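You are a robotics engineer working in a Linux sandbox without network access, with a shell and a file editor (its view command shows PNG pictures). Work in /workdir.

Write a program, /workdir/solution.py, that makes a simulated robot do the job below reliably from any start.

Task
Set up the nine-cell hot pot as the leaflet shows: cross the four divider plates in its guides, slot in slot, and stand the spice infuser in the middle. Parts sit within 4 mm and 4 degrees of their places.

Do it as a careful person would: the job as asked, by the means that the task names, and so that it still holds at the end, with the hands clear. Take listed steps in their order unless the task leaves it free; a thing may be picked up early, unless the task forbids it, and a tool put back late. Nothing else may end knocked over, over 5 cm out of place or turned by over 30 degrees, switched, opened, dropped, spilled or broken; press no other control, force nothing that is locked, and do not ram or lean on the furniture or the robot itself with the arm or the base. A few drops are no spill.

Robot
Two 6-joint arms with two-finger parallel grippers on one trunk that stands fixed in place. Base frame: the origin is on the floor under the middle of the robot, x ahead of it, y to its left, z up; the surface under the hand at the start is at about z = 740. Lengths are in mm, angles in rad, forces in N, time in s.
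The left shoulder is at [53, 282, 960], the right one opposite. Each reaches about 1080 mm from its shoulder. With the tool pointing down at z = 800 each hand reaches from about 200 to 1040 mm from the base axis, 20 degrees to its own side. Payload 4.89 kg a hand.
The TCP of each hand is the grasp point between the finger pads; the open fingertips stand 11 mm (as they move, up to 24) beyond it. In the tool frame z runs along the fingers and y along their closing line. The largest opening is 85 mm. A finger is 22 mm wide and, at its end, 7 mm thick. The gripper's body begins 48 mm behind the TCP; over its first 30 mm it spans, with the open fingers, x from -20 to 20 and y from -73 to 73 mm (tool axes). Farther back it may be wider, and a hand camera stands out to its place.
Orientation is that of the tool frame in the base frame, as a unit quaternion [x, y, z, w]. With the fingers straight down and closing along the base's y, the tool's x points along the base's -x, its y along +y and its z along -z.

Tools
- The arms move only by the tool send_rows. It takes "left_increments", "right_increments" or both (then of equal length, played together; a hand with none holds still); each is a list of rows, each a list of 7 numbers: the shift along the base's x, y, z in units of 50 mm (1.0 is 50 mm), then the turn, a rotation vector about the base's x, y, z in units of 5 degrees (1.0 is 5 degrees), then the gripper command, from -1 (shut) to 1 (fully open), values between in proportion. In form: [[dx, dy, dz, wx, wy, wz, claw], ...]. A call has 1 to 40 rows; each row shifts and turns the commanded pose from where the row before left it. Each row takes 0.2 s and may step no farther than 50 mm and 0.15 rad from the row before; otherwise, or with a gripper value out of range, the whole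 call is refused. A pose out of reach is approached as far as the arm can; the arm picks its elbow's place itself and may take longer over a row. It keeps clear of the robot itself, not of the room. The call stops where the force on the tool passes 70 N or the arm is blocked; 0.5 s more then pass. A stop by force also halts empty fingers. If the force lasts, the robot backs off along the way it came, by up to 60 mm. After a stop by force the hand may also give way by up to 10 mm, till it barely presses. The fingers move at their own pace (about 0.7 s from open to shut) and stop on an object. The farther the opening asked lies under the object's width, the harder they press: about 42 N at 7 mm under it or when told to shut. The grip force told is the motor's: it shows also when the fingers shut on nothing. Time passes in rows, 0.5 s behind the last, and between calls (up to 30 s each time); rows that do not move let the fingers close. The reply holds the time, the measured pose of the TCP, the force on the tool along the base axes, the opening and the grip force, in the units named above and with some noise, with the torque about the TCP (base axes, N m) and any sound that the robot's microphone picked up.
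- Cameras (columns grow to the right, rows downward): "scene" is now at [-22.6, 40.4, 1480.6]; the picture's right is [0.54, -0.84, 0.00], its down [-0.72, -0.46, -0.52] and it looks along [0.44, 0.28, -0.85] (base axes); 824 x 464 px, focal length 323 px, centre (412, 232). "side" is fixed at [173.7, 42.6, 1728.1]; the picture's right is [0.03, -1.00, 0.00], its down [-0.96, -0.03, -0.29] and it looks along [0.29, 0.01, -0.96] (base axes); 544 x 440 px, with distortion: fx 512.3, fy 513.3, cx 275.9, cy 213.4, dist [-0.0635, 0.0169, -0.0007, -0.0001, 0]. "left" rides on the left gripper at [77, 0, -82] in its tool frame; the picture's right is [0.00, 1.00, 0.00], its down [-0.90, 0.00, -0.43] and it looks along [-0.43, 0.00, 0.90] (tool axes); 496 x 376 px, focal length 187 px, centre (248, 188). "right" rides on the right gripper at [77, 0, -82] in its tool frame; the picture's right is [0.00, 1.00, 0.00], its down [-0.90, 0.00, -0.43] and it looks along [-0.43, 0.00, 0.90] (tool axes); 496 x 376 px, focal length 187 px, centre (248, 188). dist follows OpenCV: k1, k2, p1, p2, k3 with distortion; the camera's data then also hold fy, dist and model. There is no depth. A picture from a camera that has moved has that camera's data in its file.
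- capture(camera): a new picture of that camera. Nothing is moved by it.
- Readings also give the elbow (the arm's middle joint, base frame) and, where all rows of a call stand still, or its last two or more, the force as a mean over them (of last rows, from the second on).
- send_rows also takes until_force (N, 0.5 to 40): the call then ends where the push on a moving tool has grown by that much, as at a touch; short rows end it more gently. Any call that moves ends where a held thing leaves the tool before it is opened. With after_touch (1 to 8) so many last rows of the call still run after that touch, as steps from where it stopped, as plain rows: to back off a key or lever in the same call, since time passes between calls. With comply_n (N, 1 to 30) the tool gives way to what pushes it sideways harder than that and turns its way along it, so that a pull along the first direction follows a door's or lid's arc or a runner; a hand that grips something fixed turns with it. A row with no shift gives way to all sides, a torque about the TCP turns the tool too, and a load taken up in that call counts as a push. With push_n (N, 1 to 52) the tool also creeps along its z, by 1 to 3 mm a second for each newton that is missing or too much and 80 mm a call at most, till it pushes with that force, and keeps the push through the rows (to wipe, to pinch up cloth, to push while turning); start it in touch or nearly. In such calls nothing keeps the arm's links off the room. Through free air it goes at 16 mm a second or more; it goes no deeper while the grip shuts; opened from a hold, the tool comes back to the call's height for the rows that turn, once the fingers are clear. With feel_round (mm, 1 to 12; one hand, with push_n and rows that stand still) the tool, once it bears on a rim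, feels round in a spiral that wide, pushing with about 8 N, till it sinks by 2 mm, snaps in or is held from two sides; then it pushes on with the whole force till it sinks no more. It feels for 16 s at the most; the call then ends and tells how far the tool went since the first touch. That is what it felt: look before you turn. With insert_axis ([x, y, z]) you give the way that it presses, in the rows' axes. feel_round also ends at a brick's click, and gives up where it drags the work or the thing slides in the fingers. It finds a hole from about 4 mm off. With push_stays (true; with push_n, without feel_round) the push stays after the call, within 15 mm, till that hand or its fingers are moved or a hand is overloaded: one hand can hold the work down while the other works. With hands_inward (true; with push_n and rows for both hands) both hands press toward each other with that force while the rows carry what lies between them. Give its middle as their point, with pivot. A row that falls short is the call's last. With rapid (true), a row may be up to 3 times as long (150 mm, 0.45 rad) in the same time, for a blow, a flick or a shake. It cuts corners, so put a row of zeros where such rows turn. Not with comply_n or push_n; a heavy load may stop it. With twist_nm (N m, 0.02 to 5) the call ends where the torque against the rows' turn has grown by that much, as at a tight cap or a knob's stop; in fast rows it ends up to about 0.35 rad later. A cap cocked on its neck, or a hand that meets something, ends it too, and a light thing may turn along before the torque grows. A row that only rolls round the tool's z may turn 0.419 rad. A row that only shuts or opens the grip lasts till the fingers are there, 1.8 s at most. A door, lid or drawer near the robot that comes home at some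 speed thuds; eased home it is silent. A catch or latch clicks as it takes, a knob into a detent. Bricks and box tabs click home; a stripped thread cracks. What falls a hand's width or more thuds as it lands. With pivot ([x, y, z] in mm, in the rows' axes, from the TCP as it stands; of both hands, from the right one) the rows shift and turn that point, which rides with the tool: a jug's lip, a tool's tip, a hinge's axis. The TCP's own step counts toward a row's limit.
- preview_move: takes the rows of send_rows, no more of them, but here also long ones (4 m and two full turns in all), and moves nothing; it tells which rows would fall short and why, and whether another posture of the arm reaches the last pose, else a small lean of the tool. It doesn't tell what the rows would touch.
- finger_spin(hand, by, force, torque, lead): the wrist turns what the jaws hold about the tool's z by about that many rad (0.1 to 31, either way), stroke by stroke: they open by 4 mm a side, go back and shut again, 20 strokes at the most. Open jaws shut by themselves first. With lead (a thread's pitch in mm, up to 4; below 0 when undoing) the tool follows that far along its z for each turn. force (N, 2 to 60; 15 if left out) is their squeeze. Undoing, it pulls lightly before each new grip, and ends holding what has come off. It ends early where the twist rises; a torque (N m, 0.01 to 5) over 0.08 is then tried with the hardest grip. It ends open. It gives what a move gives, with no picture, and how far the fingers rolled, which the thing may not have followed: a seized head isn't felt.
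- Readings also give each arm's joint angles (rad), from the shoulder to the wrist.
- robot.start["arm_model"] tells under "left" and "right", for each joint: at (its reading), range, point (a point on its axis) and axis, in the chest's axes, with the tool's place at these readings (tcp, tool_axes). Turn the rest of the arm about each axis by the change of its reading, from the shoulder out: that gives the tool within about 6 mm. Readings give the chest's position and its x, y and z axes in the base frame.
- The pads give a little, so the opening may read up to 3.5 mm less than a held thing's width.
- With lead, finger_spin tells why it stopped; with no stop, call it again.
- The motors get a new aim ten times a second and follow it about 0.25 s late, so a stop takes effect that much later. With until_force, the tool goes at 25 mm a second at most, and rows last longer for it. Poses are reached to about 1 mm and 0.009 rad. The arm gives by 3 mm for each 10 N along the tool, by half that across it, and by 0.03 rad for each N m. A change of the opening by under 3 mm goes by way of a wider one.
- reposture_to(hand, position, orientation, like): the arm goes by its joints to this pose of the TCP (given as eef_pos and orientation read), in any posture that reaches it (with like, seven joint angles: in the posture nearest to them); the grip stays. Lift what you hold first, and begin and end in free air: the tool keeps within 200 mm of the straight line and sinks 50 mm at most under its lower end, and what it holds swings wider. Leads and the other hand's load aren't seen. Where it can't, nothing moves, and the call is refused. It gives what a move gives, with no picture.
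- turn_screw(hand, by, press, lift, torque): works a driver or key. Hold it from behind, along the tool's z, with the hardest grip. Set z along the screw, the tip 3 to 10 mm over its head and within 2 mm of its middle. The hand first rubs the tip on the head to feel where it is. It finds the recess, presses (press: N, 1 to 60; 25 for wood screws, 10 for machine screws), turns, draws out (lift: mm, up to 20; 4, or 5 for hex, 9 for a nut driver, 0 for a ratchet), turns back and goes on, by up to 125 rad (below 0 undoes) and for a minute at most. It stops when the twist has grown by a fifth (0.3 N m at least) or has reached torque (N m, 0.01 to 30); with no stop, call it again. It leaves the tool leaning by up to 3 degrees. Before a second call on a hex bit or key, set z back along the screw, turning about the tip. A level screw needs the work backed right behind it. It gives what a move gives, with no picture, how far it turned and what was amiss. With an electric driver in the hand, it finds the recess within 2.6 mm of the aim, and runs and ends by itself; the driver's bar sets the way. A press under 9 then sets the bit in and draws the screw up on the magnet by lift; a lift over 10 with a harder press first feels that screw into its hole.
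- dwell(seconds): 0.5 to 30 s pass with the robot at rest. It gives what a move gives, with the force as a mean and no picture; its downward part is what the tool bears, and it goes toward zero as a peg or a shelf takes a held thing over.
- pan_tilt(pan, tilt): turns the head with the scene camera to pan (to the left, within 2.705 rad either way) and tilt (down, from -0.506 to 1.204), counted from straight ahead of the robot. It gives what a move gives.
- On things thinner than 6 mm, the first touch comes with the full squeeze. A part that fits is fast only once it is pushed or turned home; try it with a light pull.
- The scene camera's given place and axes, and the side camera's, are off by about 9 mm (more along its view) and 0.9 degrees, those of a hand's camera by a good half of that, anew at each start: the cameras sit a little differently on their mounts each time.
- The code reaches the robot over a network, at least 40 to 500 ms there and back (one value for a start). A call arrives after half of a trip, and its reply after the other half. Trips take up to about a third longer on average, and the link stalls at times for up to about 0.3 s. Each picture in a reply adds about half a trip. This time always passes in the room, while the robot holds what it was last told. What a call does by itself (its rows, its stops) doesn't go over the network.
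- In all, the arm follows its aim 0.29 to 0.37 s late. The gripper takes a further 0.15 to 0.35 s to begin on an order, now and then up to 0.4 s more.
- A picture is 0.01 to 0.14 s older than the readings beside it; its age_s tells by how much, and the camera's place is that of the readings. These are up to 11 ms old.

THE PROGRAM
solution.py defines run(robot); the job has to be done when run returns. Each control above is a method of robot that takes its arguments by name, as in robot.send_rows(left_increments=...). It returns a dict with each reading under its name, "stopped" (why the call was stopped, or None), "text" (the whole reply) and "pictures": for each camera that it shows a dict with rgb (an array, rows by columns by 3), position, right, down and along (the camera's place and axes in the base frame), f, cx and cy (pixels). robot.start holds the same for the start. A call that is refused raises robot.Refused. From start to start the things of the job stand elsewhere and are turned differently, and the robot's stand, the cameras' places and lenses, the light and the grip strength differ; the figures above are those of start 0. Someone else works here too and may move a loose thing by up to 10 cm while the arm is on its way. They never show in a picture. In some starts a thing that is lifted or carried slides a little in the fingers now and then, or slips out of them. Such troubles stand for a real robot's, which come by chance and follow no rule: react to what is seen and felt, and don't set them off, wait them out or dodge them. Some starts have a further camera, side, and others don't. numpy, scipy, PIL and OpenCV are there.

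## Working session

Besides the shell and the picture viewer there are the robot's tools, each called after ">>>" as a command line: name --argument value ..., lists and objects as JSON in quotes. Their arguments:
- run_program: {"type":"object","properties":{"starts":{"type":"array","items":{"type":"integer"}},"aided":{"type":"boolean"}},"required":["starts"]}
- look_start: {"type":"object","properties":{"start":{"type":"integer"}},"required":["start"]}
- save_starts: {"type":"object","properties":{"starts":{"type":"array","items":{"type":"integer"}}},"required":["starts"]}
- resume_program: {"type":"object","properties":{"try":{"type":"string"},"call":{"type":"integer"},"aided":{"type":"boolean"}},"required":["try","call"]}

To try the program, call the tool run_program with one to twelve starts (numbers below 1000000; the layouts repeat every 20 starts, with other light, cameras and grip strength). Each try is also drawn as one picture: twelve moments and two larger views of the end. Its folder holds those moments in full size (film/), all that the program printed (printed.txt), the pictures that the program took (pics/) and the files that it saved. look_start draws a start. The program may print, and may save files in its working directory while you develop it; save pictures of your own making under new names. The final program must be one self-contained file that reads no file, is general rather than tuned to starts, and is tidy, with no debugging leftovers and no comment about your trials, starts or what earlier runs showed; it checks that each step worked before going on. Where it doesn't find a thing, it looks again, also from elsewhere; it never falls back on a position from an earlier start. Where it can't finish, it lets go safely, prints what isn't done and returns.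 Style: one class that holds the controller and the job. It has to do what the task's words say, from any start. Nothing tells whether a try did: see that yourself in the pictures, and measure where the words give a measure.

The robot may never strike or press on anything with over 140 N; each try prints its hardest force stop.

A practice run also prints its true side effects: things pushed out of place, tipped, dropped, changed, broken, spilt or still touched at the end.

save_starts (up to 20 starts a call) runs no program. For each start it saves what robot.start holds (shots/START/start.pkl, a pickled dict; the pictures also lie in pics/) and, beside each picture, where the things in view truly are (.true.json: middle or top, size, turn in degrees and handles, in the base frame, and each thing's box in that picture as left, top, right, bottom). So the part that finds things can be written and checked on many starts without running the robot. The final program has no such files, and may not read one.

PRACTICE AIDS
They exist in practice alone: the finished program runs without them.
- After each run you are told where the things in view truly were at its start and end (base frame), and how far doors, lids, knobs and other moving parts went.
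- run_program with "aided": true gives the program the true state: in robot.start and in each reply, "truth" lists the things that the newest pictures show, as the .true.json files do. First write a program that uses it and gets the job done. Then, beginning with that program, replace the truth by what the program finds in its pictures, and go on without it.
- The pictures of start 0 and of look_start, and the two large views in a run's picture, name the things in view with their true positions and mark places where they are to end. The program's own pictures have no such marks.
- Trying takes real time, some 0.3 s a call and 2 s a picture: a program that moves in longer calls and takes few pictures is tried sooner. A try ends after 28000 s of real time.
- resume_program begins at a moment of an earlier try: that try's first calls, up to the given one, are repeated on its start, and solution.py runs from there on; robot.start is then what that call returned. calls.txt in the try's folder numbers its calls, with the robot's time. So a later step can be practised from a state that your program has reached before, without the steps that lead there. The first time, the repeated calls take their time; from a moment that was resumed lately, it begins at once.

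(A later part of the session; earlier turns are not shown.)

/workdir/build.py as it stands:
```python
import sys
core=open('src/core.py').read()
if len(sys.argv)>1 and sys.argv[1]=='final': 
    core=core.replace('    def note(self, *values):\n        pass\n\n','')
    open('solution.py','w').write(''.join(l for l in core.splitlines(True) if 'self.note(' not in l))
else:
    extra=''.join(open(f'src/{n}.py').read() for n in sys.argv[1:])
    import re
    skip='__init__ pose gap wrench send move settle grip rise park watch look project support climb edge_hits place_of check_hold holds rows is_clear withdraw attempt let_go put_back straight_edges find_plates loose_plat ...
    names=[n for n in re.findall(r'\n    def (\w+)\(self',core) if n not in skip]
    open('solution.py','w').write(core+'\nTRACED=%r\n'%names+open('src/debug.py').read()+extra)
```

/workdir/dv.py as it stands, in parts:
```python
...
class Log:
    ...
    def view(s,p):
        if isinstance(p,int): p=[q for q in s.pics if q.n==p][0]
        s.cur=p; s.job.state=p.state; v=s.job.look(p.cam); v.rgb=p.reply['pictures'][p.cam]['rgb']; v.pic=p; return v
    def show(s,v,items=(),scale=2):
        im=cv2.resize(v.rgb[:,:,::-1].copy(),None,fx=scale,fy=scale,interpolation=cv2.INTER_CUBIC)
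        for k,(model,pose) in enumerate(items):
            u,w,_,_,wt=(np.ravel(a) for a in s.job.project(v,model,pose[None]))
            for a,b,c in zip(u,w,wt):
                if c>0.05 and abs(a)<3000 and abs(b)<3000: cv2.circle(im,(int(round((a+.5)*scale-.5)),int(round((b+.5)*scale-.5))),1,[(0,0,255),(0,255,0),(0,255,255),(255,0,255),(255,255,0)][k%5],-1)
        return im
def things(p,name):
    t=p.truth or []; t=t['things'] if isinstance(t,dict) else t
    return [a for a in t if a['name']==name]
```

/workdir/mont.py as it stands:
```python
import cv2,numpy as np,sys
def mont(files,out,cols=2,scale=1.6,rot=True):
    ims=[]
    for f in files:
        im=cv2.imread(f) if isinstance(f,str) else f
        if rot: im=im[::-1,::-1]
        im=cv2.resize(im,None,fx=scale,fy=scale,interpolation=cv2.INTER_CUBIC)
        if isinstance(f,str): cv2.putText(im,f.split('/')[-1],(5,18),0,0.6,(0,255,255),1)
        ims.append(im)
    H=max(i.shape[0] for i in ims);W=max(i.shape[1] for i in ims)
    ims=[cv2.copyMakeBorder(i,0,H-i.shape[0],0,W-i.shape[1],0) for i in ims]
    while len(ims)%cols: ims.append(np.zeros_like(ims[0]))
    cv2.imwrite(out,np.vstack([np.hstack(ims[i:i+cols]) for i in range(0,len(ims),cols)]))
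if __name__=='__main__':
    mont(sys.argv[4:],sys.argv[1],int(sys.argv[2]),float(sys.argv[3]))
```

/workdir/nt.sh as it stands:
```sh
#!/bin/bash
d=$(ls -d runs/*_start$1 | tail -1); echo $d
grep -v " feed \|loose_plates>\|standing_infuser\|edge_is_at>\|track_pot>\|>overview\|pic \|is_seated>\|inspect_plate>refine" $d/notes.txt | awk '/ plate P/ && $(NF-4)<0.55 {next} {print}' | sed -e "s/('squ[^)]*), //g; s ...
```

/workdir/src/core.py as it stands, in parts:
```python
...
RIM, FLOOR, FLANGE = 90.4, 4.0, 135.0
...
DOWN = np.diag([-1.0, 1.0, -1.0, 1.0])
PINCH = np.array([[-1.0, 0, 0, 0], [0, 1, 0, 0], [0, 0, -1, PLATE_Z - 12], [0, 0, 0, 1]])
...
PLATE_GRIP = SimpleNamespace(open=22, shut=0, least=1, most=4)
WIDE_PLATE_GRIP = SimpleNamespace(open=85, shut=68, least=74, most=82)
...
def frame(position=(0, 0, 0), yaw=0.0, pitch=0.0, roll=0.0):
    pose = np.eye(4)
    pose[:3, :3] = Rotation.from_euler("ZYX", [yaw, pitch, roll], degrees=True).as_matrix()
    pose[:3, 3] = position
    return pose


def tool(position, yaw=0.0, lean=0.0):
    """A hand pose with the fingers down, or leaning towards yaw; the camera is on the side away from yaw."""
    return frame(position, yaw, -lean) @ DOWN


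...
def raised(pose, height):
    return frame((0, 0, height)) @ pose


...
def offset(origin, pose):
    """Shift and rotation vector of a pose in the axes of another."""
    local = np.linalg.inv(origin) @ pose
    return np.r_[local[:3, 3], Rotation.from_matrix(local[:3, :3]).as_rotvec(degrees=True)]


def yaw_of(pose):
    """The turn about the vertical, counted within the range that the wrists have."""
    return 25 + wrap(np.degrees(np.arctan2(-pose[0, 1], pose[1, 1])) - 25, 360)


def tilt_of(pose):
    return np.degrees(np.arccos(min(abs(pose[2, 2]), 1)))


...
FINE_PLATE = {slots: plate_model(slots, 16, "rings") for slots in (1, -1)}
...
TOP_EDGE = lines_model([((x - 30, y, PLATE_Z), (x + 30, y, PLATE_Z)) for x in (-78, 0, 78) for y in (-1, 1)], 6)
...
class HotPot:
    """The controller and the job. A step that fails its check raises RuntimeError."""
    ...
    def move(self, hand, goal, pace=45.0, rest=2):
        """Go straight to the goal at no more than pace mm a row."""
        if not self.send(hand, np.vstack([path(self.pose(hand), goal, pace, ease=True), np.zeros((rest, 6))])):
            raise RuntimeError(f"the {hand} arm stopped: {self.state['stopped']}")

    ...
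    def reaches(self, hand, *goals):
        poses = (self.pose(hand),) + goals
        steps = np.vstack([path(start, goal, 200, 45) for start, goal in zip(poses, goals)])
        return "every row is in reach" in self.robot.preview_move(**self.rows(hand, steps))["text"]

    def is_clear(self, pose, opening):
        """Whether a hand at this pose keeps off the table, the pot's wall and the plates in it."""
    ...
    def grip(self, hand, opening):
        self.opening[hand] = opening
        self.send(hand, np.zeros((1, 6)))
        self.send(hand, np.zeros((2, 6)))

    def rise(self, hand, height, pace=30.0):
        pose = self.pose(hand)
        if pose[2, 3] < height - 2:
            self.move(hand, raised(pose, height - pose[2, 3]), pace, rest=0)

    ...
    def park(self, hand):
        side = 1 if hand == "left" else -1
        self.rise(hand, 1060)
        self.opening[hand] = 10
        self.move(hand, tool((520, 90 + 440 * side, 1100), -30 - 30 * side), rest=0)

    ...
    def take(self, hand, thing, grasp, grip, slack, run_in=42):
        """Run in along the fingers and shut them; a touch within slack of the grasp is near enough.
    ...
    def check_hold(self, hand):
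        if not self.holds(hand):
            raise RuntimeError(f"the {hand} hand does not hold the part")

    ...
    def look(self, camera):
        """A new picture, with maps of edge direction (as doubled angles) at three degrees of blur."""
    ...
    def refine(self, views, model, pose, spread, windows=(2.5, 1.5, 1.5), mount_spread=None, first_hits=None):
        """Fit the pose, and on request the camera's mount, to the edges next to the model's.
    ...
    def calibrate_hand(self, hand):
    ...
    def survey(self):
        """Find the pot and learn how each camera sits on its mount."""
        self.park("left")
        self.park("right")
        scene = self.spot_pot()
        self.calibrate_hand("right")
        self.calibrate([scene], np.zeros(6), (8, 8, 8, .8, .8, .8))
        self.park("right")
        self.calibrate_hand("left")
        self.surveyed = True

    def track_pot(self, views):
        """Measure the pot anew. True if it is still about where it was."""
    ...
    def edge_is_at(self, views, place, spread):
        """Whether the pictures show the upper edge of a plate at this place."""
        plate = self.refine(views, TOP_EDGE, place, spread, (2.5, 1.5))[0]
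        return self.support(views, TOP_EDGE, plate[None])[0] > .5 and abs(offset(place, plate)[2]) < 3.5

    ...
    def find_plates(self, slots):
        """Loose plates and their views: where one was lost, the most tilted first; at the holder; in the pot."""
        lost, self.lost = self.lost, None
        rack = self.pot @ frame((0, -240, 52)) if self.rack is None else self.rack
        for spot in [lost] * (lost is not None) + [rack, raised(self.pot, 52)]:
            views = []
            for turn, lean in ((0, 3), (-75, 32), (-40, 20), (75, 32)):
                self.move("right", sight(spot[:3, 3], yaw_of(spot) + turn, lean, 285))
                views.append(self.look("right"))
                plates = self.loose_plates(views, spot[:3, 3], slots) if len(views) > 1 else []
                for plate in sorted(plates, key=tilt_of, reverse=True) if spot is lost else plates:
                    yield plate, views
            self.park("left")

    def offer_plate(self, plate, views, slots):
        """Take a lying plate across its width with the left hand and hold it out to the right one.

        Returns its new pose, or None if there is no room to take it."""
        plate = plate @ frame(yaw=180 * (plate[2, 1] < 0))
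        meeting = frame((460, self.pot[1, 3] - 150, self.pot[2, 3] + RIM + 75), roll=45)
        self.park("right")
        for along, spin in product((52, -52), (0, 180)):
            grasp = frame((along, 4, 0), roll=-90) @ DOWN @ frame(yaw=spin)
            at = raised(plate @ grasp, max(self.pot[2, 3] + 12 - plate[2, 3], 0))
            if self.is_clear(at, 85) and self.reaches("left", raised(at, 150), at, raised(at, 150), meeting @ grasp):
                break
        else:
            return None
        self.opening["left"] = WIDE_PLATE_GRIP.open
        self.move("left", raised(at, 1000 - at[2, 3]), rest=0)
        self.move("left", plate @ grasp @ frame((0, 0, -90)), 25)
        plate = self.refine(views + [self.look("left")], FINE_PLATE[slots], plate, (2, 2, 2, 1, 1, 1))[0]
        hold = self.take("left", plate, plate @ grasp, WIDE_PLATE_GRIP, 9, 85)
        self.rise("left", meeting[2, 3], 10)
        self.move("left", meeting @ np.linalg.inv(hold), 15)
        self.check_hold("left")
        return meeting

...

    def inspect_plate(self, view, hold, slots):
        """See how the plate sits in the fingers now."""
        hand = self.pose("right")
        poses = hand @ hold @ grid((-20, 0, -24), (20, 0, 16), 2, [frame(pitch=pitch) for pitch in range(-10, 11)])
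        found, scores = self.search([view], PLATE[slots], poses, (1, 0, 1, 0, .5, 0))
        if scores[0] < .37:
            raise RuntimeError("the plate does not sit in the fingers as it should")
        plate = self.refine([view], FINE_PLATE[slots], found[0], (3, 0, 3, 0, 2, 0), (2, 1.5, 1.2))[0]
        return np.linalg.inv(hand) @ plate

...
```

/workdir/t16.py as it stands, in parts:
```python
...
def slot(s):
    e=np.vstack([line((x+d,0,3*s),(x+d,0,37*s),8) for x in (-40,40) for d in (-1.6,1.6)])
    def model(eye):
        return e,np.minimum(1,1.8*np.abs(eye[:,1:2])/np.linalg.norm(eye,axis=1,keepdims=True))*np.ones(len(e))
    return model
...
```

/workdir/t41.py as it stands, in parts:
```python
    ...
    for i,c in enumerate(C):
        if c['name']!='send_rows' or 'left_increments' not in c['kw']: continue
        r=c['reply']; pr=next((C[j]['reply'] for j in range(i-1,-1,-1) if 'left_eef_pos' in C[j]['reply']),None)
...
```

```bash
cd /workdir && ./nt.sh 6 50
```

```text
runs/030_start6
 4 299.9 overview>track_pot True
 4 299.9 next_step>is_seated False
 4 299.9 next_step>is_seated False
 8 308.2 plate P[ 490. -149.4 793.2 -30.5 -0.2 -0.4] 0.66 0.70 0.47 0.07 0
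 8 308.2 plate P[518.5 -44. 778.3 -17.3 0. -90.7] 1.00 0.83 1.11 0.21 1.00
 8 308.2 plate P[518.5 -44.3 778.7 -17.4 0.3 90.2] 0.77 0.67 0.21 1.10 1.00
 8 308.2 plate P[442.2 -20.2 778.7 -17.5 0.5 -90.5] 0.71 0.60 0.85 0.22 1.00
 8 308.2 plate P[ 489.9 -148.9 794.1 -30.6 -0.1 -0.4] 0.69 0.70 0.48 0.07 1.00
 8 308.2 plate P[594.8 -67.9 778.1 -17.4 0.7 -90.4] 0.68 0.60 0.90 0.44 1.00
 8 308.2 plate P[594.5 -68.1 778.3 -17.5 0.7 90. ] 0.55 0.50 0.45 0.88 1.00
 11 323.0 offer_plate>reaches False
 12 323.0 offer_plate>reaches False
 12 323.0 choose_plate>offer_plate None
 12 323.0 pick_plate>choose_plate (P[ 490. -149.4 793.2 -30.5 -0.2 -0.4] (right right))
 14 326.5 pick_plate>edge_is_at True
 14 326.5 pick_plate>refine (P[ 490. -149.2 793.7 -30.6 -0.2 -0.5] 0.72)
 16 330.8 take>touches False
 19 334.6 pick_plate>take P[ -0. -0. 28. -180. 0. -180.]
 21 339.1 set_plate>pick_plate P[ -0. -0. 28. -180. 0. -180.]
 23 344.3 set_plate>track_pot True
 24 344.3 inspect_plate>search (P[456.2 174.7 899. 93.9 0.6 0.1] [0.61 0.6 0.6 0.6 ])
 24 344.3 set_plate>inspect_plate P[ -1.2 0. 27.5 -180. -0.3 -180. ]
 68 390.1 set_plate>feed True
 73 398.1 set_plate>set_plate None
```

```bash
cd /workdir && python - <<'E'
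from dv import *
L=Log('030_start6')
for c in L.calls:
    if c['name']=='preview_move':
        R=np.array(c['kw']['left_increments']); print(c['reply']['text'][:330].replace('\n',' '),len(R)); print(np.c_[np.cumsum(R[:,:3],0)*50+(520,530,1100),R[:,3:6]*5].round(0))
a=L.start['arm_model']['left']
print([ (j['at'],j['range']) for j in (a['joints'] if isinstance(a,dict) and 'joints' in a else [])]); print(str(a)[:900])
E
```

```text
left hand would fall short: row 8, 9, 10, 11 (row 8: joint 6 at its end (1 is at the shoulder); short by 22.0 mm and 0.314 rad; another posture of the arm reaches the last pose) 15
[[ 515.  486. 1086.    5.   -2.   37.]
 [ 510.  443. 1072.    5.    1.   37.]
 [ 505.  399. 1058.    4.    4.   37.]
 [ 500.  355. 1044.    1.    5.   37.]
 [ 495.  312. 1030.   -3.    5.   37.]
 [ 490.  268. 1016.   -5.    2.   37.]
 [ 485.  224. 1002.   -5.   -1.   37.]
 [ 480.  181.  988.   -3.   -4.   37.]
 [ 480.  181.  838.    0.    0.    0.]
 [ 480.  181.  988.    0.    0.    0.]
 [ 448.  199.  983.    8.   -5.  -32.]
 [ 416.  217.  978.    4.   -8.  -32.]
 [ 384.  235.  973.   -1.   -9.  -32.]
 [ 352.  253.  968.   -6.   -7.  -32.]
 [ 320.  271.  964.   -9.   -3.  -32.]]
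left hand would fall short: row 12 (row 12: joint 6 at its end (1 is at the shoulder); short by 17.0 mm and 0.314 rad; another posture of the arm reaches the last pose) 12
[[ 510.  443. 1072.    9.   -5.   29.]
 [ 500.  355. 1044.   11.    0.   29.]
 [ 490.  268. 1016.    9.    5.   29.]
 [ 480.  181.  988.    5.    9.   29.]
 [ 480.  181.  838.    0.    0.    0.]
 [ 480.  181.  988.    0.    0.    0.]
 [ 453.  196.  984.    8.   -0.   33.]
 [ 427.  211.  980.    7.    4.   33.]
 [ 400.  226.  976.    3.    7.   33.]
 [ 373.  241.  972.   -1.    8.   33.]
 [ 346.  256.  968.   -5.    6.   33.]
 [ 320.  271.  964.   -7.    2.   33.]]
[]
{'at': [0.09372, -0.06877, 0.0, 1.77046, 1.7017, 1.5708, 0.09372], 'range': [[-2.96706, 2.96706], [-1.65806, 1.95477], [0.0, 0.0], [0.03491, 2.86234], [-1.15192, 4.76475], [-2.96706, 2.96706], [-3.05433, 3.05433]], 'point': [[60.0, 420.0, 0.0], [47.1, 282.6, 0.0], [47.1, 282.6, 0.0], [30.2, 415.8, 424.0], [417.2, 379.4, 372.8], [405.3, 253.0, 372.8], [504.9, 243.6, 272.8]], 'axis': [[0.0, 0.0, -1.0], [0.0935, 0.9956, 0.0], [0.0, 0.0, 0.0], [0.0935, 0.9956, 0.0], [-0.0935, -0.9956, 0.0], [0.9956, -0.0935, 0.0], [0.0, 0.0001, 1.0]], 'slides': [False, False, False, False, False, False, False], 'tcp': [504.9, 243.6, 130.8], 'tool_axes': [[-1.0, 0.0, 0.0], [0.0, 1.0, -0.0001], [0.0, -0.0001, -1.0]]}
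```

```bash
cd /workdir && cat src/core.py > solution.py && cat >> solution.py <<'E'

def run(robot):
    J = HotPot(robot)
    for y in (-90, 0, 110):
        for yaw in (30, 40, 50, 60, 75, 90):
            out = []
            for x in (400, 460):
                m = frame((x, y, 905), yaw, 0, 45)
                s = ''
                for along, spin in product((52, -52), (0, 180)):
                    g = frame((along, 4, 0), roll=-90) @ DOWN @ frame(yaw=spin)
                    mid = tool((450, y, 990), yaw_of(m @ g) / 2)
                    s += 'L' if J.reaches('left', mid, m @ g, m @ g @ frame((0, 0, -160))) else '-'
                s += 'R' if J.reaches('right', m @ PINCH @ frame((20, 0, -67)), m @ PINCH) else '-'
                out.append(s)
            print(y, yaw, *out)
E
```

```text
(no output)
```

>>> resume_program --try "027_start6" --call 188

```text
start 6: the program ran to its end; ended at 320 s after 180 calls; force stops 0; side effects: none; picture: runs/031_start6/film.png
truly, at the start (base frame, mm): square pot middle [495.0, 179.0, 785.0], turned -86.0 degrees; divider plate middle [544.0, -57.0, 792.0], turned -30.0 degrees; divider plate middle [526.0, -88.0, 792.0], turned -30.0 degrees; divider plate middle [508.0, -119.0, 792.0], turned -30.0 degrees; divider plate middle [489.0, -150.0, 792.0], turned -30.0 degrees; spice infuser middle [494.0, 382.0, 792.0], turned 160.0 degrees; plate holder middle [517.0, -102.0, 758.0], turned -120.0 degrees; leaflet middle [781.0, 114.0, 873.0], turned -88.0 degrees; test key middle [492.0, -490.0, 811.0], slid to -0.0 (shut 0.0, open 3.0)
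truly, at the end (base frame, mm): square pot middle [495.0, 179.0, 785.0], turned -86.0 degrees; divider plate middle [493.0, 219.0, 784.0], turned 4.0 degrees; divider plate middle [498.0, 139.0, 784.0], turned 4.0 degrees; divider plate middle [518.0, -44.0, 777.0], turned -17.0 degrees; divider plate middle [490.0, -149.0, 792.0], turned -30.0 degrees; spice infuser middle [494.0, 382.0, 792.0], turned 160.0 degrees; test key middle [492.0, -490.0, 811.0], slid to -0.0 (shut 0.0, open 3.0); plate holder middle [517.0, -102.0, 758.0], turned -120.0 degrees; blue lane button middle [521.0, -644.0, 764.0], turned -90.0 degrees; leaflet middle [835.0, -520.0, 873.0], turned -90.0 degrees
truly, parts that move: test key slides from 0 (shut) to 3 (open) mm: -0 at the start, -0 to -0 on the way, -0 at the end
-90 30 LLLLR LLLLR
-90 40 LLLLR LLLLR
-90 50 LLLLR LLLLR
-90 60 LLLLR LLLLR
-90 75 LLLLR LLLLR
-90 90 LLLLR LLLLR
0 30 LLLLR LLLLR
0 40 LLLLR LLLLR
0 50 LLLLR LLLLR
0 60 LLLLR LLLLR
0 75 LLLLR LLLLR
0 90 LLLLR LLLLR
110 30 LLLLR LLLLR
110 40 LLLLR LLLLR
110 50 LLLLR LLLLR
110 60 --LLR LLLLR
110 75 LLLLR LLLLR
110 90 LLLLR LLLLR
```

```bash
cd /workdir && python - <<'E'
p='src/core.py'; s=open(p).read()
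def rep(a,b):
    global s
    assert s.count(a)==1,(a,s.count(a)); s=s.replace(a,b)
rep("frame((460, self.pot[1, 3] - 150, self.pot[2, 3] + RIM + 75), roll=45)","frame((440, self.pot[1, 3] - 150, self.pot[2, 3] + RIM + 75), yaw=35, roll=45)")
rep('''        rack = self.pot @ frame((0, -240, 52)) if self.rack is None else self.rack
        for spot in [lost] * (lost is not None) + [rack, raised(self.pot, 52)]:
''','''        for spot in [lost] * (lost is not None) + [self.rack, raised(self.pot, 52)]:
''')
rep('''        self.calibrate_hand("left")
        self.surveyed = True
''','''        self.calibrate_hand("left")
        self.rack = self.pot @ frame((0, -240, 52))
        self.surveyed = True
''')
open(p,'w').write(s)
E
python build.py res && python -c "import solution"
```

```text
(no output)
```

>>> resume_program --try "027_start6" --call 188 --aided true

```text
start 6: the program ran to its end; ended at 512 s after 117 calls; force stops 0; side effects: none; picture: runs/032_start6/film.png
truly, at the start (base frame, mm): square pot middle [495.0, 179.0, 785.0], turned -86.0 degrees; divider plate middle [544.0, -57.0, 792.0], turned -30.0 degrees; divider plate middle [526.0, -88.0, 792.0], turned -30.0 degrees; divider plate middle [508.0, -119.0, 792.0], turned -30.0 degrees; divider plate middle [489.0, -150.0, 792.0], turned -30.0 degrees; spice infuser middle [494.0, 382.0, 792.0], turned 160.0 degrees; plate holder middle [517.0, -102.0, 758.0], turned -120.0 degrees; leaflet middle [781.0, 114.0, 873.0], turned -88.0 degrees; test key middle [492.0, -490.0, 811.0], slid to -0.0 (shut 0.0, open 3.0)
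truly, at the end (base frame, mm): square pot middle [495.0, 179.0, 785.0], turned -86.0 degrees; divider plate middle [492.0, 218.0, 784.0], turned 4.0 degrees; divider plate middle [498.0, 139.0, 784.0], turned 4.0 degrees; divider plate middle [519.0, -45.0, 777.0], turned -17.0 degrees; divider plate middle [455.0, 176.0, 784.0], turned 94.0 degrees; spice infuser middle [494.0, 382.0, 792.0], turned 160.0 degrees; test key middle [492.0, -490.0, 811.0], slid to -0.0 (shut 0.0, open 3.0); leaflet middle [781.0, 114.0, 873.0], turned -88.0 degrees; plate holder middle [517.0, -103.0, 758.0], turned -121.0 degrees; blue lane button middle [521.0, -644.0, 764.0], turned -90.0 degrees; leaflet middle [835.0, -520.0, 873.0], turned -90.0 degrees
truly, parts that move: test key slides from 0 (shut) to 3 (open) mm: -0 at the start, -0 to -0 on the way, -0 at the end
SETBACK call 24 the plate is no longer where it was seen~
ONE PLATE SET
```

```bash
cd /workdir && ./nt.sh 6 50 | grep -v " plate P"
```

```text
runs/032_start6
 4 299.9 overview>track_pot True
 4 299.9 next_step>is_seated False
 4 299.9 next_step>is_seated False
 11 323.7 offer_plate>reaches False
 12 323.7 offer_plate>reaches True
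 15 332.7 offer_plate>refine (P[518.3 -44.1 778.2 162.7 -0.1 90.9] 0.74)
 17 338.7 take>touches False
 20 342.7 offer_plate>take P[ 52. -0. 4. 0. -0. -90.]
 22 353.1 choose_plate>offer_plate P[440. 28.1 905.3 35. 0. 45. ]
 22 353.1 pick_plate>choose_plate (P[440. 28.1 905.3 35. 0. 45. ] ())
 24 357.1 pick_plate>edge_is_at False
 24 357.1 RAISE pick_plate the plate is no longer where it was seen
 24 357.1 RAISE set_plate the plate is no longer where it was seen
 24 357.1 RAISE next_step the plate is no longer where it was seen
 24 357.1 SETBACK the plate is no longer where it was seen
 24 357.1 TRUTH [('pla', [517.0, -102.0, 758.0], -120.0, 0), ('div', [493.0, 219.0, 784.0], 4.0, 0), ('div', [498.0, 139.0, 784.0], 4.0, 0), ('div', [
 32 384.5 put_back>touches False
 42 408.0 overview>track_pot True
 42 408.0 next_step>is_seated True
 42 408.0 next_step>is_seated True
 42 408.0 next_step>is_seated False
 42 408.0 next_step>is_seated False
 46 417.0 pick_plate>choose_plate (P[ 490.5 -149.6 793.4 -30.6 -0.1 -0.1] (right right))
 48 426.8 pick_plate>edge_is_at True
 48 426.8 pick_plate>refine (P[ 490.5 -149.5 793.5 -30.5 -0.2 -0.2] 0.70)
 50 431.1 take>touches False
 56 438.2 pick_plate>take P[ 0. 0. 28. -180. 0. -180.]
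 58 442.9 set_plate>pick_plate P[ 0. 0. 28. -180. 0. -180.]
 60 448.0 set_plate>track_pot True
 61 448.0 inspect_plate>search (P[456.9 175.6 897.4 93.9 -0.4 -0.2] [0.56 0.56 0.56 0.56])
 61 448.0 set_plate>inspect_plate P[ 0.2 0. 27.4 -180. -0.2 -180. ]
108 496.6 set_plate>feed True
113 504.8 set_plate>set_plate None
```

```bash
cd /workdir && python - <<'E'
from dv import *
L=Log('032_start6'); J=L.job
m=frame((440,28.1,905.3),35,0,45)
ims=[]
for n,pose in ((15,frame((518.3,-44.1,778.2),162.7,-.1,90.9)),(24,m)):
    v=L.view(n); ims.append(L.show(v,[(FINE_PLATE[-1],pose)],1.4))
    print([(t['centre'],t['yaw'],t['tilt']) for t in things(v.pic,'divider plate')])
print(J.refine([v],TOP_EDGE,m,(0,1,1,0,.5,.3),(2.5,1.5)))
for c in L.calls[15:24]:
    r=c['reply']
    if 'left_eef_pos' in r: print(r['left_eef_pos'],r['left_finger_gap'],r['left_finger_force'],r['left_ft_force'],r['left_wrist_torque'],r['right_eef_pos'])
cv2.imwrite('tmp/a.png',np.hstack(ims))
E
```

```text
[([493.0, 219.0, 784.0], 4.0, 0), ([498.0, 139.0, 784.0], 4.0, 0), ([518.0, -44.0, 777.0], -17.0, 90), ([490.0, -149.0, 792.0], -30.0, 180)]
[([493.0, 219.0, 784.0], 4.0, 0), ([498.0, 139.0, 784.0], 4.0, 0), ([442.0, 26.0, 904.0], -147.0, 135), ([490.0, -149.0, 792.0], -30.0, 180)]
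(array([[  0.82,  -0.41,   0.41, 440.23],
       [  0.57,   0.58,  -0.58,  27.77],
       [  0.  ,   0.71,   0.71, 904.93],
       [  0.  ,   0.  ,   0.  ,   1.  ]]), np.float64(0.28547356628952))
[568.4, -57.7, 867.2] 85.1 0.0 [0.8, 0.2, -0.1] [0.01, -0.04, -0.02] [520.3, -352.7, 1099.8]
[567.5, -59.7, 784.3] 85.1 0.0 [1.6, 0.6, 0.3] [0.01, 0.03, -0.02] [520.3, -352.6, 1099.8]
[567.7, -60.0, 781.6] 85.1 0.1 [-0.5, -0.7, 0.1] [-0.02, 0.0, -0.01] [520.3, -352.6, 1099.8]
[567.6, -60.0, 781.7] 79.8 40.4 [1.0, 0.0, 0.3] [-0.04, -0.22, 0.02] [520.2, -352.6, 1099.8]
[567.8, -60.0, 781.7] 79.8 40.5 [-1.6, 0.2, 1.1] [0.08, -0.04, 0.03] [520.3, -352.7, 1099.8]
[568.4, -59.7, 903.1] 79.8 40.5 [0.1, 0.3, -3.0] [-0.04, -0.15, 0.01] [520.3, -352.6, 1099.8]
[396.1, 1.4, 909.2] 79.8 40.4 [-0.2, 0.7, -3.8] [-0.09, 0.08, 0.01] [520.3, -352.6, 1099.8]
[396.1, 1.5, 909.1] 79.8 40.6 [-1.0, -0.9, -0.9] [-0.08, 0.15, 0.03] [461.5, -34.3, 974.4]
```

View /workdir/tmp/a.png

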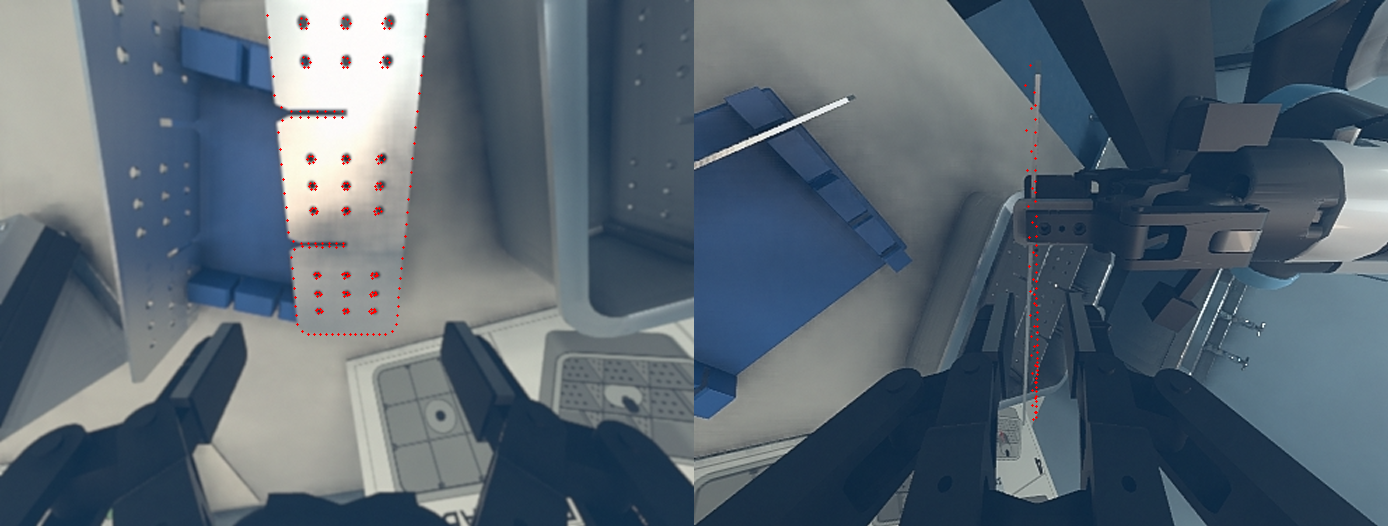

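```bash
cd /workdir && python - <<'E'
p='src/core.py'; s=open(p).read()
a=s.index('    def offer_plate('); b=s.index('    def inspect_plate(')
s=s[:a]+'''    def take_standing(self, plate, views, slots):
        """Pinch a plate at the middle of its upper edge. Returns its pose in the hand, or None for want of room."""
        if not self.is_clear(plate @ PINCH, PLATE_GRIP.open):
            return None
        self.opening["right"] = PLATE_GRIP.open
        self.move("right", plate @ PINCH @ frame((20, 0, -67)))
        near = self.look("right")
        if not self.edge_is_at([near], plate, (0, 1, 1, 0, .5, .3)):
            raise RuntimeError("the plate is no longer where it was seen")
        plate = self.refine(views + [near], FINE_PLATE[slots], plate, (2, 2, 1.5, 1.5, 1, 1))[0]
        if tilt_of(plate) < 7:
            # In its holder a plate leans a little; it is drawn out upright, over the middle of its slot.
            plate = frame((plate @ (0, 0, -28, 1))[:3] + (0, 0, 28), yaw_of(plate))
            if np.abs(offset(self.pot, plate)[:2]).max() > FLANGE:
                self.rack = plate
        return self.take("right", plate, plate @ PINCH, PLATE_GRIP, 24)

    def take_lying(self, plate, views, slots):
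        """The same for a plate that lies: the left hand takes it across its width and holds it out to the right."""
        plate = plate @ frame(yaw=180 * (plate[2, 1] < 0))
        meeting = frame((440, self.pot[1, 3] - 150, self.pot[2, 3] + RIM + 75), yaw=35, roll=45)
        self.park("right")
        for along, spin in product((52, -52), (0, 180)):
            grasp = frame((along, 4, 0), roll=-90) @ DOWN @ frame(yaw=spin)
            at = raised(plate @ grasp, max(self.pot[2, 3] + 12 - plate[2, 3], 0))
            if self.is_clear(at, 85) and self.reaches("left", raised(at, 150), at, raised(at, 150), meeting @ grasp):
                break
        else:
            return None
        self.opening.update(left=WIDE_PLATE_GRIP.open, right=PLATE_GRIP.open)
        self.move("left", raised(at, 1000 - at[2, 3]), rest=0)
        self.move("left", plate @ grasp @ frame((0, 0, -90)), 25)
        plate = self.refine(views + [self.look("left")], FINE_PLATE[slots], plate, (2, 2, 2, 1, 1, 1))[0]
        hold = self.take("left", plate, plate @ grasp, WIDE_PLATE_GRIP, 9, 85)
        self.rise("left", meeting[2, 3], 10)
        self.move("left", meeting @ np.linalg.inv(hold), 15)
        self.check_hold("left")
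        self.move("right", meeting @ PINCH @ frame((0, 0, -120)))
        hold = self.take("right", meeting, meeting @ PINCH, PLATE_GRIP, 0)
        self.held["right"].source = self.rack @ PINCH
        self.grip("left", self.held.pop("left").grip.open)
        self.move("left", self.pose("left") @ frame((0, 0, -160)), 20)
        return hold

    def pick_plate(self, slots):
        """Get a loose plate into the right hand and lift it clear. Returns its pose in the hand."""
        for plate, views in self.find_plates(slots):
            hold = (self.take_lying if tilt_of(plate) > 55 else self.take_standing)(plate, views, slots)
            if hold is not None:
                self.move("right", self.pose("right") @ frame((0, 0, -35)), 8, rest=0)
                hand = self.pose("right")
                height = self.pot[2, 3] + RIM + 68 + hold[2, 3]
                self.move("right", tool((*hand[:2, 3], height), yaw_of(hand)), 18, rest=0)
                return hold
        raise RuntimeError("no plate that can be taken was found")

'''+s[b:]
open(p,'w').write(s)
E
python build.py res && python -c "import solution"
```

```text
(no output)
```

>>> resume_program --try "027_start6" --call 188 --aided true

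```text
start 6: the program ran to its end; ended at 445 s after 91 calls; force stops 0; side effects: none; picture: runs/033_start6/film.png
truly, at the start (base frame, mm): square pot middle [495.0, 179.0, 785.0], turned -86.0 degrees; divider plate middle [544.0, -57.0, 792.0], turned -30.0 degrees; divider plate middle [526.0, -88.0, 792.0], turned -30.0 degrees; divider plate middle [508.0, -119.0, 792.0], turned -30.0 degrees; divider plate middle [489.0, -150.0, 792.0], turned -30.0 degrees; spice infuser middle [494.0, 382.0, 792.0], turned 160.0 degrees; plate holder middle [517.0, -102.0, 758.0], turned -120.0 degrees; leaflet middle [781.0, 114.0, 873.0], turned -88.0 degrees; test key middle [492.0, -490.0, 811.0], slid to -0.0 (shut 0.0, open 3.0)
truly, at the end (base frame, mm): square pot middle [495.0, 179.0, 785.0], turned -86.0 degrees; divider plate middle [492.0, 219.0, 784.0], turned 4.0 degrees; divider plate middle [498.0, 139.0, 784.0], turned 4.0 degrees; divider plate middle [455.0, 175.0, 784.0], turned -86.0 degrees; divider plate middle [490.0, -149.0, 792.0], turned -30.0 degrees; spice infuser middle [494.0, 382.0, 792.0], turned 160.0 degrees; test key middle [492.0, -490.0, 811.0], slid to -0.0 (shut 0.0, open 3.0); leaflet middle [781.0, 114.0, 873.0], turned -88.0 degrees; plate holder middle [517.0, -102.0, 758.0], turned -120.0 degrees; blue lane button middle [521.0, -644.0, 764.0], turned -90.0 degrees; leaflet middle [835.0, -520.0, 873.0], turned -90.0 degrees
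truly, parts that move: test key slides from 0 (shut) to 3 (open) mm: -0 at the start, -0 to -0 on the way, -0 at the end
ONE PLATE SET
```

>>> resume_program --try "027_start5" --call 182 --aided true

```text
start 5: the program ran to its end; ended at 1030 s after 412 calls; force stops 0; side effects: none; picture: runs/034_start5/film.png
truly, at the start (base frame, mm): square pot middle [419.0, 59.0, 785.0], turned -87.0 degrees; divider plate middle [484.0, -149.0, 792.0], turned 12.0 degrees; divider plate middle [491.0, -185.0, 792.0], turned 12.0 degrees; divider plate middle [499.0, -220.0, 792.0], turned 12.0 degrees; divider plate middle [506.0, -255.0, 792.0], turned 12.0 degrees; spice infuser middle [346.0, 297.0, 792.0], turned 72.0 degrees; leaflet middle [796.0, 55.0, 873.0], turned -97.0 degrees; test key middle [492.0, -590.0, 811.0], slid to -0.0 (shut 0.0, open 3.0); leaflet middle [835.0, -620.0, 873.0], turned -90.0 degrees; plate holder middle [495.0, -201.0, 758.0], turned -78.0 degrees; blue lane button middle [521.0, -744.0, 764.0], turned -90.0 degrees
truly, at the end (base frame, mm): square pot middle [419.0, 64.0, 785.0], turned -88.0 degrees; divider plate middle [418.0, 104.0, 784.0], turned 2.0 degrees; divider plate middle [421.0, 24.0, 784.0], turned 2.0 degrees; divider plate middle [379.0, 62.0, 784.0], turned -88.0 degrees; divider plate middle [505.0, -257.0, 792.0], turned 14.0 degrees; spice infuser middle [346.0, 297.0, 792.0], turned 72.0 degrees; leaflet middle [796.0, 55.0, 873.0], turned -97.0 degrees; test key middle [492.0, -590.0, 811.0], slid to -0.0 (shut 0.0, open 3.0); plate holder middle [492.0, -204.0, 758.0], turned -76.0 degrees
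truly, parts that move: test key slides from 0 (shut) to 3 (open) mm: -0 at the start, -0 to -0 on the way, -0 at the end
SETBACK call 262 the plate did not go into its guides~
SETBACK call 310 the right hand does not hold the part~
SETBACK call 320 the left arm stopped: stopped in row 8 (~the held thing left the tool; the
ONE PLATE SET
```

>>> resume_program --try "027_start4" --call 51 --aided true

```text
start 4: the program ran to its end; ended at 324 s after 85 calls; force stops 0; side effects: none; picture: runs/035_start4/film.png
truly, at the start (base frame, mm): square pot middle [440.0, 122.0, 785.0], turned -89.0 degrees; divider plate middle [464.0, -110.0, 792.0], turned -19.0 degrees; divider plate middle [452.0, -144.0, 792.0], turned -19.0 degrees; divider plate middle [441.0, -178.0, 792.0], turned -19.0 degrees; divider plate middle [429.0, -212.0, 792.0], turned -19.0 degrees; spice infuser middle [473.0, 321.0, 792.0], turned 145.0 degrees; leaflet middle [788.0, 94.0, 873.0], turned -81.0 degrees; test key middle [492.0, -540.0, 811.0], slid to -0.0 (shut 0.0, open 3.0); leaflet middle [835.0, -570.0, 873.0], turned -90.0 degrees; plate holder middle [447.0, -160.0, 758.0], turned -109.0 degrees
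truly, at the end (base frame, mm): square pot middle [440.0, 122.0, 785.0], turned -89.0 degrees; divider plate middle [473.0, -72.0, 764.0], turned 1.0 degrees; divider plate middle [439.0, 161.0, 784.0], turned 1.0 degrees; divider plate middle [441.0, -178.0, 792.0], turned -18.0 degrees; divider plate middle [430.0, -212.0, 792.0], turned -18.0 degrees; spice infuser middle [473.0, 321.0, 792.0], turned 145.0 degrees; leaflet middle [788.0, 94.0, 873.0], turned -81.0 degrees; test key middle [492.0, -540.0, 811.0], slid to -0.0 (shut 0.0, open 3.0); plate holder middle [447.0, -162.0, 758.0], turned -108.0 degrees
truly, parts that move: test key slides from 0 (shut) to 3 (open) mm: -0 at the start, -0 to -0 on the way, -0 at the end
ONE PLATE SET
```

```bash
cd /workdir && for s in 6 5 4; do ./nt.sh $s 60 | grep -v " plate P\|RAISE" | head -24; done
```

```text
runs/033_start6
 4 299.9 overview>track_pot True
 4 299.9 next_step>is_seated False
 4 299.9 next_step>is_seated False
 11 321.8 take_lying>reaches False
 12 321.8 take_lying>reaches True
 15 330.9 take_lying>refine (P[518.3 -44.1 778.2 162.7 -0. 90.9] 0.77)
 17 336.7 take>touches False
 20 340.5 take_lying>take P[ 52. 0. 4. 0. 0. -90.]
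 25 359.3 take>touches False
 28 362.9 take_lying>take P[ -0. -0. 28. 180. 0. 180.]
 31 368.8 pick_plate>take_lying P[ -0. -0. 28. 180. 0. 180.]
 33 373.7 set_plate>pick_plate P[ -0. -0. 28. 180. 0. 180.]
 36 380.8 set_plate>track_pot True
 37 380.8 inspect_plate>search (P[456.3 176.3 900.4 94. 0.6 -0. ] [0.54 0.54 0.54 0.53])
 37 380.8 set_plate>inspect_plate P[ -0.6 0. 24.6 180. 0.1 180. ]
 82 429.0 set_plate>feed True
 87 437.0 set_plate>set_plate None
runs/034_start5
 4 311.0 overview>track_pot True
 4 311.0 next_step>is_seated False
 4 311.0 next_step>is_seated False
 10 334.7 pick_plate>take_lying None
 14 359.8 pick_plate>take_lying None
 18 384.5 pick_plate>take_lying None
 26 407.0 take_standing>edge_is_at True
 26 407.0 take_standing>refine (P[ 505.5 -255.8 792.8 11.3 -0.4 2.2] 0.73)
 28 411.6 take>touches False
 30 414.5 take_standing>take P[ -0. 0. 28. 180. 0. 180.]
 30 414.5 pick_plate>take_standing P[ -0. 0. 28. 180. 0. 180.]
 32 419.4 set_plate>pick_plate P[ -0. 0. 28. 180. 0. 180.]
 35 429.1 set_plate>track_pot True
 36 429.1 inspect_plate>search (P[378.8 57.5 897. 92.4 0.6 0.4] [0.61 0.61 0.57 0.57])
 36 429.1 set_plate>inspect_plate P[ -0.6 0. 27.4 180. -0.4 180. ]
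 65 463.0 set_plate>feed False
 68 467.1 set_plate>track_pot True
 69 467.1 inspect_plate>search (P[379.8 55.9 896.3 92.7 4.5 -0.3] [0.66 0.64 0.64 0.61])
 69 467.1 set_plate>inspect_plate P[ -0.4 -0. 27.3 -180. -4.8 -180. ]
103 505.9 set_plate>feed False
106 510.0 set_plate>track_pot True
107 510.0 inspect_plate>search (P[379. 56.7 896.9 92.1 6.2 -0. ] [0.71 0.71 0.71 0.7 ])
107 510.0 set_plate>inspect_plate P[ 0.4 0. 27.1 180. -10.4 180. ]
runs/035_start4
 4 137.4 overview>track_pot True
 4 137.4 next_step>is_seated False
 4 137.4 next_step>is_seated False
 4 137.4 next_step>is_seated False
 4 137.4 next_step>is_seated False
 20 220.8 take_standing>edge_is_at True
 20 220.8 take_standing>refine (P[ 451.5 -146.2 793.9 -18.4 0.1 4. ] 0.65)
 22 226.0 take>touches False
 25 230.5 take_standing>take P[ -0. 0. 28. 180. 0. 180.]
 25 230.5 pick_plate>take_standing P[ -0. 0. 28. 180. 0. 180.]
 27 235.6 set_plate>pick_plate P[ -0. 0. 28. 180. 0. 180.]
 30 245.5 set_plate>track_pot True
 31 245.5 inspect_plate>search (P[439.7 162.2 891.2 1.1 -0.4 -0. ] [0.68 0.68 0.68 0.68])
 31 245.5 set_plate>inspect_plate P[ -0.7 0. 34.1 180. 0.7 180. ]
 76 305.4 set_plate>feed True
 81 314.9 set_plate>set_plate None
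```

```bash
cd /workdir && ./nt.sh 5 400 110 | grep "plate P\[\|take_lying\|SETBACK\|take>" | grep -v "inspect\|set_plate\|pick_plate>take_st" | head -40;  grep " plate P" runs/035_start4/notes.txt | sed 's/  */ /g' | awk '$NF>0.5' | head -8; python - <<'E'
from dv import *
ims=[]
for run in ('034_start5','035_start4'):
    L=Log(run); ps=[p for p in L.pics if p.tag.endswith('find_plates')][:3]
    ims.append(np.hstack([p.reply['pictures'][p.cam]['rgb'][:,:,::-1] for p in ps]))
cv2.imwrite('tmp/a.png',np.vstack(ims))
E
```

```text
 8 318.8 plate P[408.9 -42.5 830.6 56.9 3.2 -92.7] 0.95 0.82 1.03 -0.04 1.00
 8 318.8 plate P[409.3 -42.5 830.5 56.7 3.3 87.5] 0.72 0.66 -0.05 1.01 1.00
 8 318.8 plate P[419.3 98.7 785.4 2.3 -0.3 -0. ] 0.62 0.61 -0.12 0.94 1.00
 8 318.8 plate P[ 365.3 -109.5 835. 57.1 3.1 -92.8] 0.59 0.52 0.83 0.42 1.00
 10 334.7 pick_plate>take_lying None
 12 338.5 plate P[408.9 -42.5 830.5 56.9 3.2 -92.7] 1.00 0.84 1.07 -0.13 1.00
 12 338.5 plate P[409.2 -42.6 830.6 56.8 3.2 87.6] 0.72 0.68 -0.13 1.06 1.00
 12 338.5 plate P[ 365.3 -109.7 834.8 57.3 2.8 -92.5] 0.63 0.53 0.92 0.37 1.00
 12 338.5 plate P[452.4 24.4 826.4 57.1 2.7 -92.7] 0.63 0.59 0.79 0.08 1.00
 12 338.5 plate P[419.3 98.7 785.3 2.3 -0.1 -0. ] 0.57 0.63 -0.12 0.91 1.00
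 14 359.8 pick_plate>take_lying None
 16 364.7 plate P[409. -42.6 830.3 56.8 3.3 -92.7] 0.98 0.83 1.05 -0.09 1.00
 16 364.7 plate P[409.2 -42.6 830.4 56.8 3.3 87.6] 0.71 0.66 -0.09 1.06 1.00
 16 364.7 plate P[452.7 24.3 825.9 56.8 3.1 -92.7] 0.65 0.58 0.88 0.21 1.00
 16 364.7 plate P[ 365.2 -109.5 834.9 56.9 3.2 -92.6] 0.63 0.55 0.86 0.27 1.00
 18 384.5 pick_plate>take_lying None
 24 397.9 plate P[ 505.6 -255.7 792.9 11.3 -0.2 2.1] 0.65 0.71 0.73 0.21 0
 28 411.6 take>touches False
262 685.9 SETBACK the plate did not go into its guides
287 749.4 plate P[ 505.7 -253.8 792.5 10.8 0. -1.5] 0.68 0.66 0.02 0.64 0
287 749.4 plate P[ 505.8 -253.8 792.5 10.8 0. -1.5] 0.68 0.66 0.01 0.64 1.00
289 761.9 plate P[ 505.8 -253.8 792.6 10.8 0.1 -1.5] 0.71 0.67 0.03 0.61 0
289 761.9 plate P[ 505.7 -253.8 792.6 10.9 -0.2 -1.5] 0.71 0.66 0.03 0.61 1.00
291 780.1 plate P[ 505.5 -253.7 792.8 10.9 0.1 -1.5] 0.73 0.67 0.08 0.71 0
291 780.1 plate P[ 505.5 -253.7 792.8 10.9 0.1 -1.5] 0.73 0.67 0.08 0.71 1.00
291 780.1 plate P[410. -38. 831.4 56.2 3.7 88. ] 0.56 0.66 0.67 0.01 1.00
294 802.9 take_lying>reaches True
297 813.7 take_lying>refine (P[409.2 -37.6 831.3 56.6 3.7 88. ] 0.62)
299 820.0 take>touches True
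302 824.0 take_lying>take P[ 52. -0. 9.6 -180. 0. -90. ]
307 838.8 take>touches False
310 842.8 RAISE take_lying the right hand does not hold the part
310 842.8 SETBACK the right hand does not hold the part
320 861.7 SETBACK the left arm stopped: stopped in row 8 (left hand): the held thing left the tool; the comman
332 889.3 plate P[ 503.9 -257.6 792.9 13.3 -0.2 -0. ] 0.81 0.75 0.54 -0.15 0
332 889.3 plate P[ 490.4 -145.6 797.7 -88. 24.1 90.3] 0.80 0.75 0.85 0.25 1.00
332 889.3 plate P[ 504. -257.4 793.1 13.1 0. -0.3] 0.81 0.73 0.55 -0.15 1.00
332 889.3 plate P[ 490.6 -145.7 797.7 -88. 24.1 -89.8] 0.71 0.61 0.25 0.85 1.00
332 889.3 plate P[487.9 -72.6 830.5 -88. 24.2 90.3] 0.58 0.59 0.71 0.32 1.00
335 903.8 take_lying>reaches False
 8 146.0 plate P[473.2 -54.5 792.4 1.2 -0.1 -56.9] 0.27 0.32 0.22 0.08 1.00
 8 146.0 plate P[474.5 -55.5 792.2 0.2 1.4 122.8] 0.27 0.28 0.10 0.13 1.00
 8 146.0 plate P[719.9 45.2 726.1 -81.9 -0.4 44.4] 0.26 0.50 0.00 0.00 1.00
 8 146.0 plate P[723.7 26. 720.7 -81.4 0.6 40.1] 0.26 0.58 0.00 0.00 1.00
 8 146.0 plate P[728. -6.3 721.1 -80.3 1.7 40.1] 0.26 0.60 0.00 0.00 1.00
 8 146.0 plate P[710.8 61.6 728.3 -84. -2.5 39.9] 0.26 0.44 0.00 0.00 1.00
 8 146.0 plate P[ 429.5 -155.1 729.5 18.4 -9.4 -44. ] 0.24 0.35 0.03 0.07 1.00
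 8 146.0 plate P[730.8 5.4 721.3 -81.2 0.2 44.5] 0.25 0.54 0.00 0.00 1.00
```

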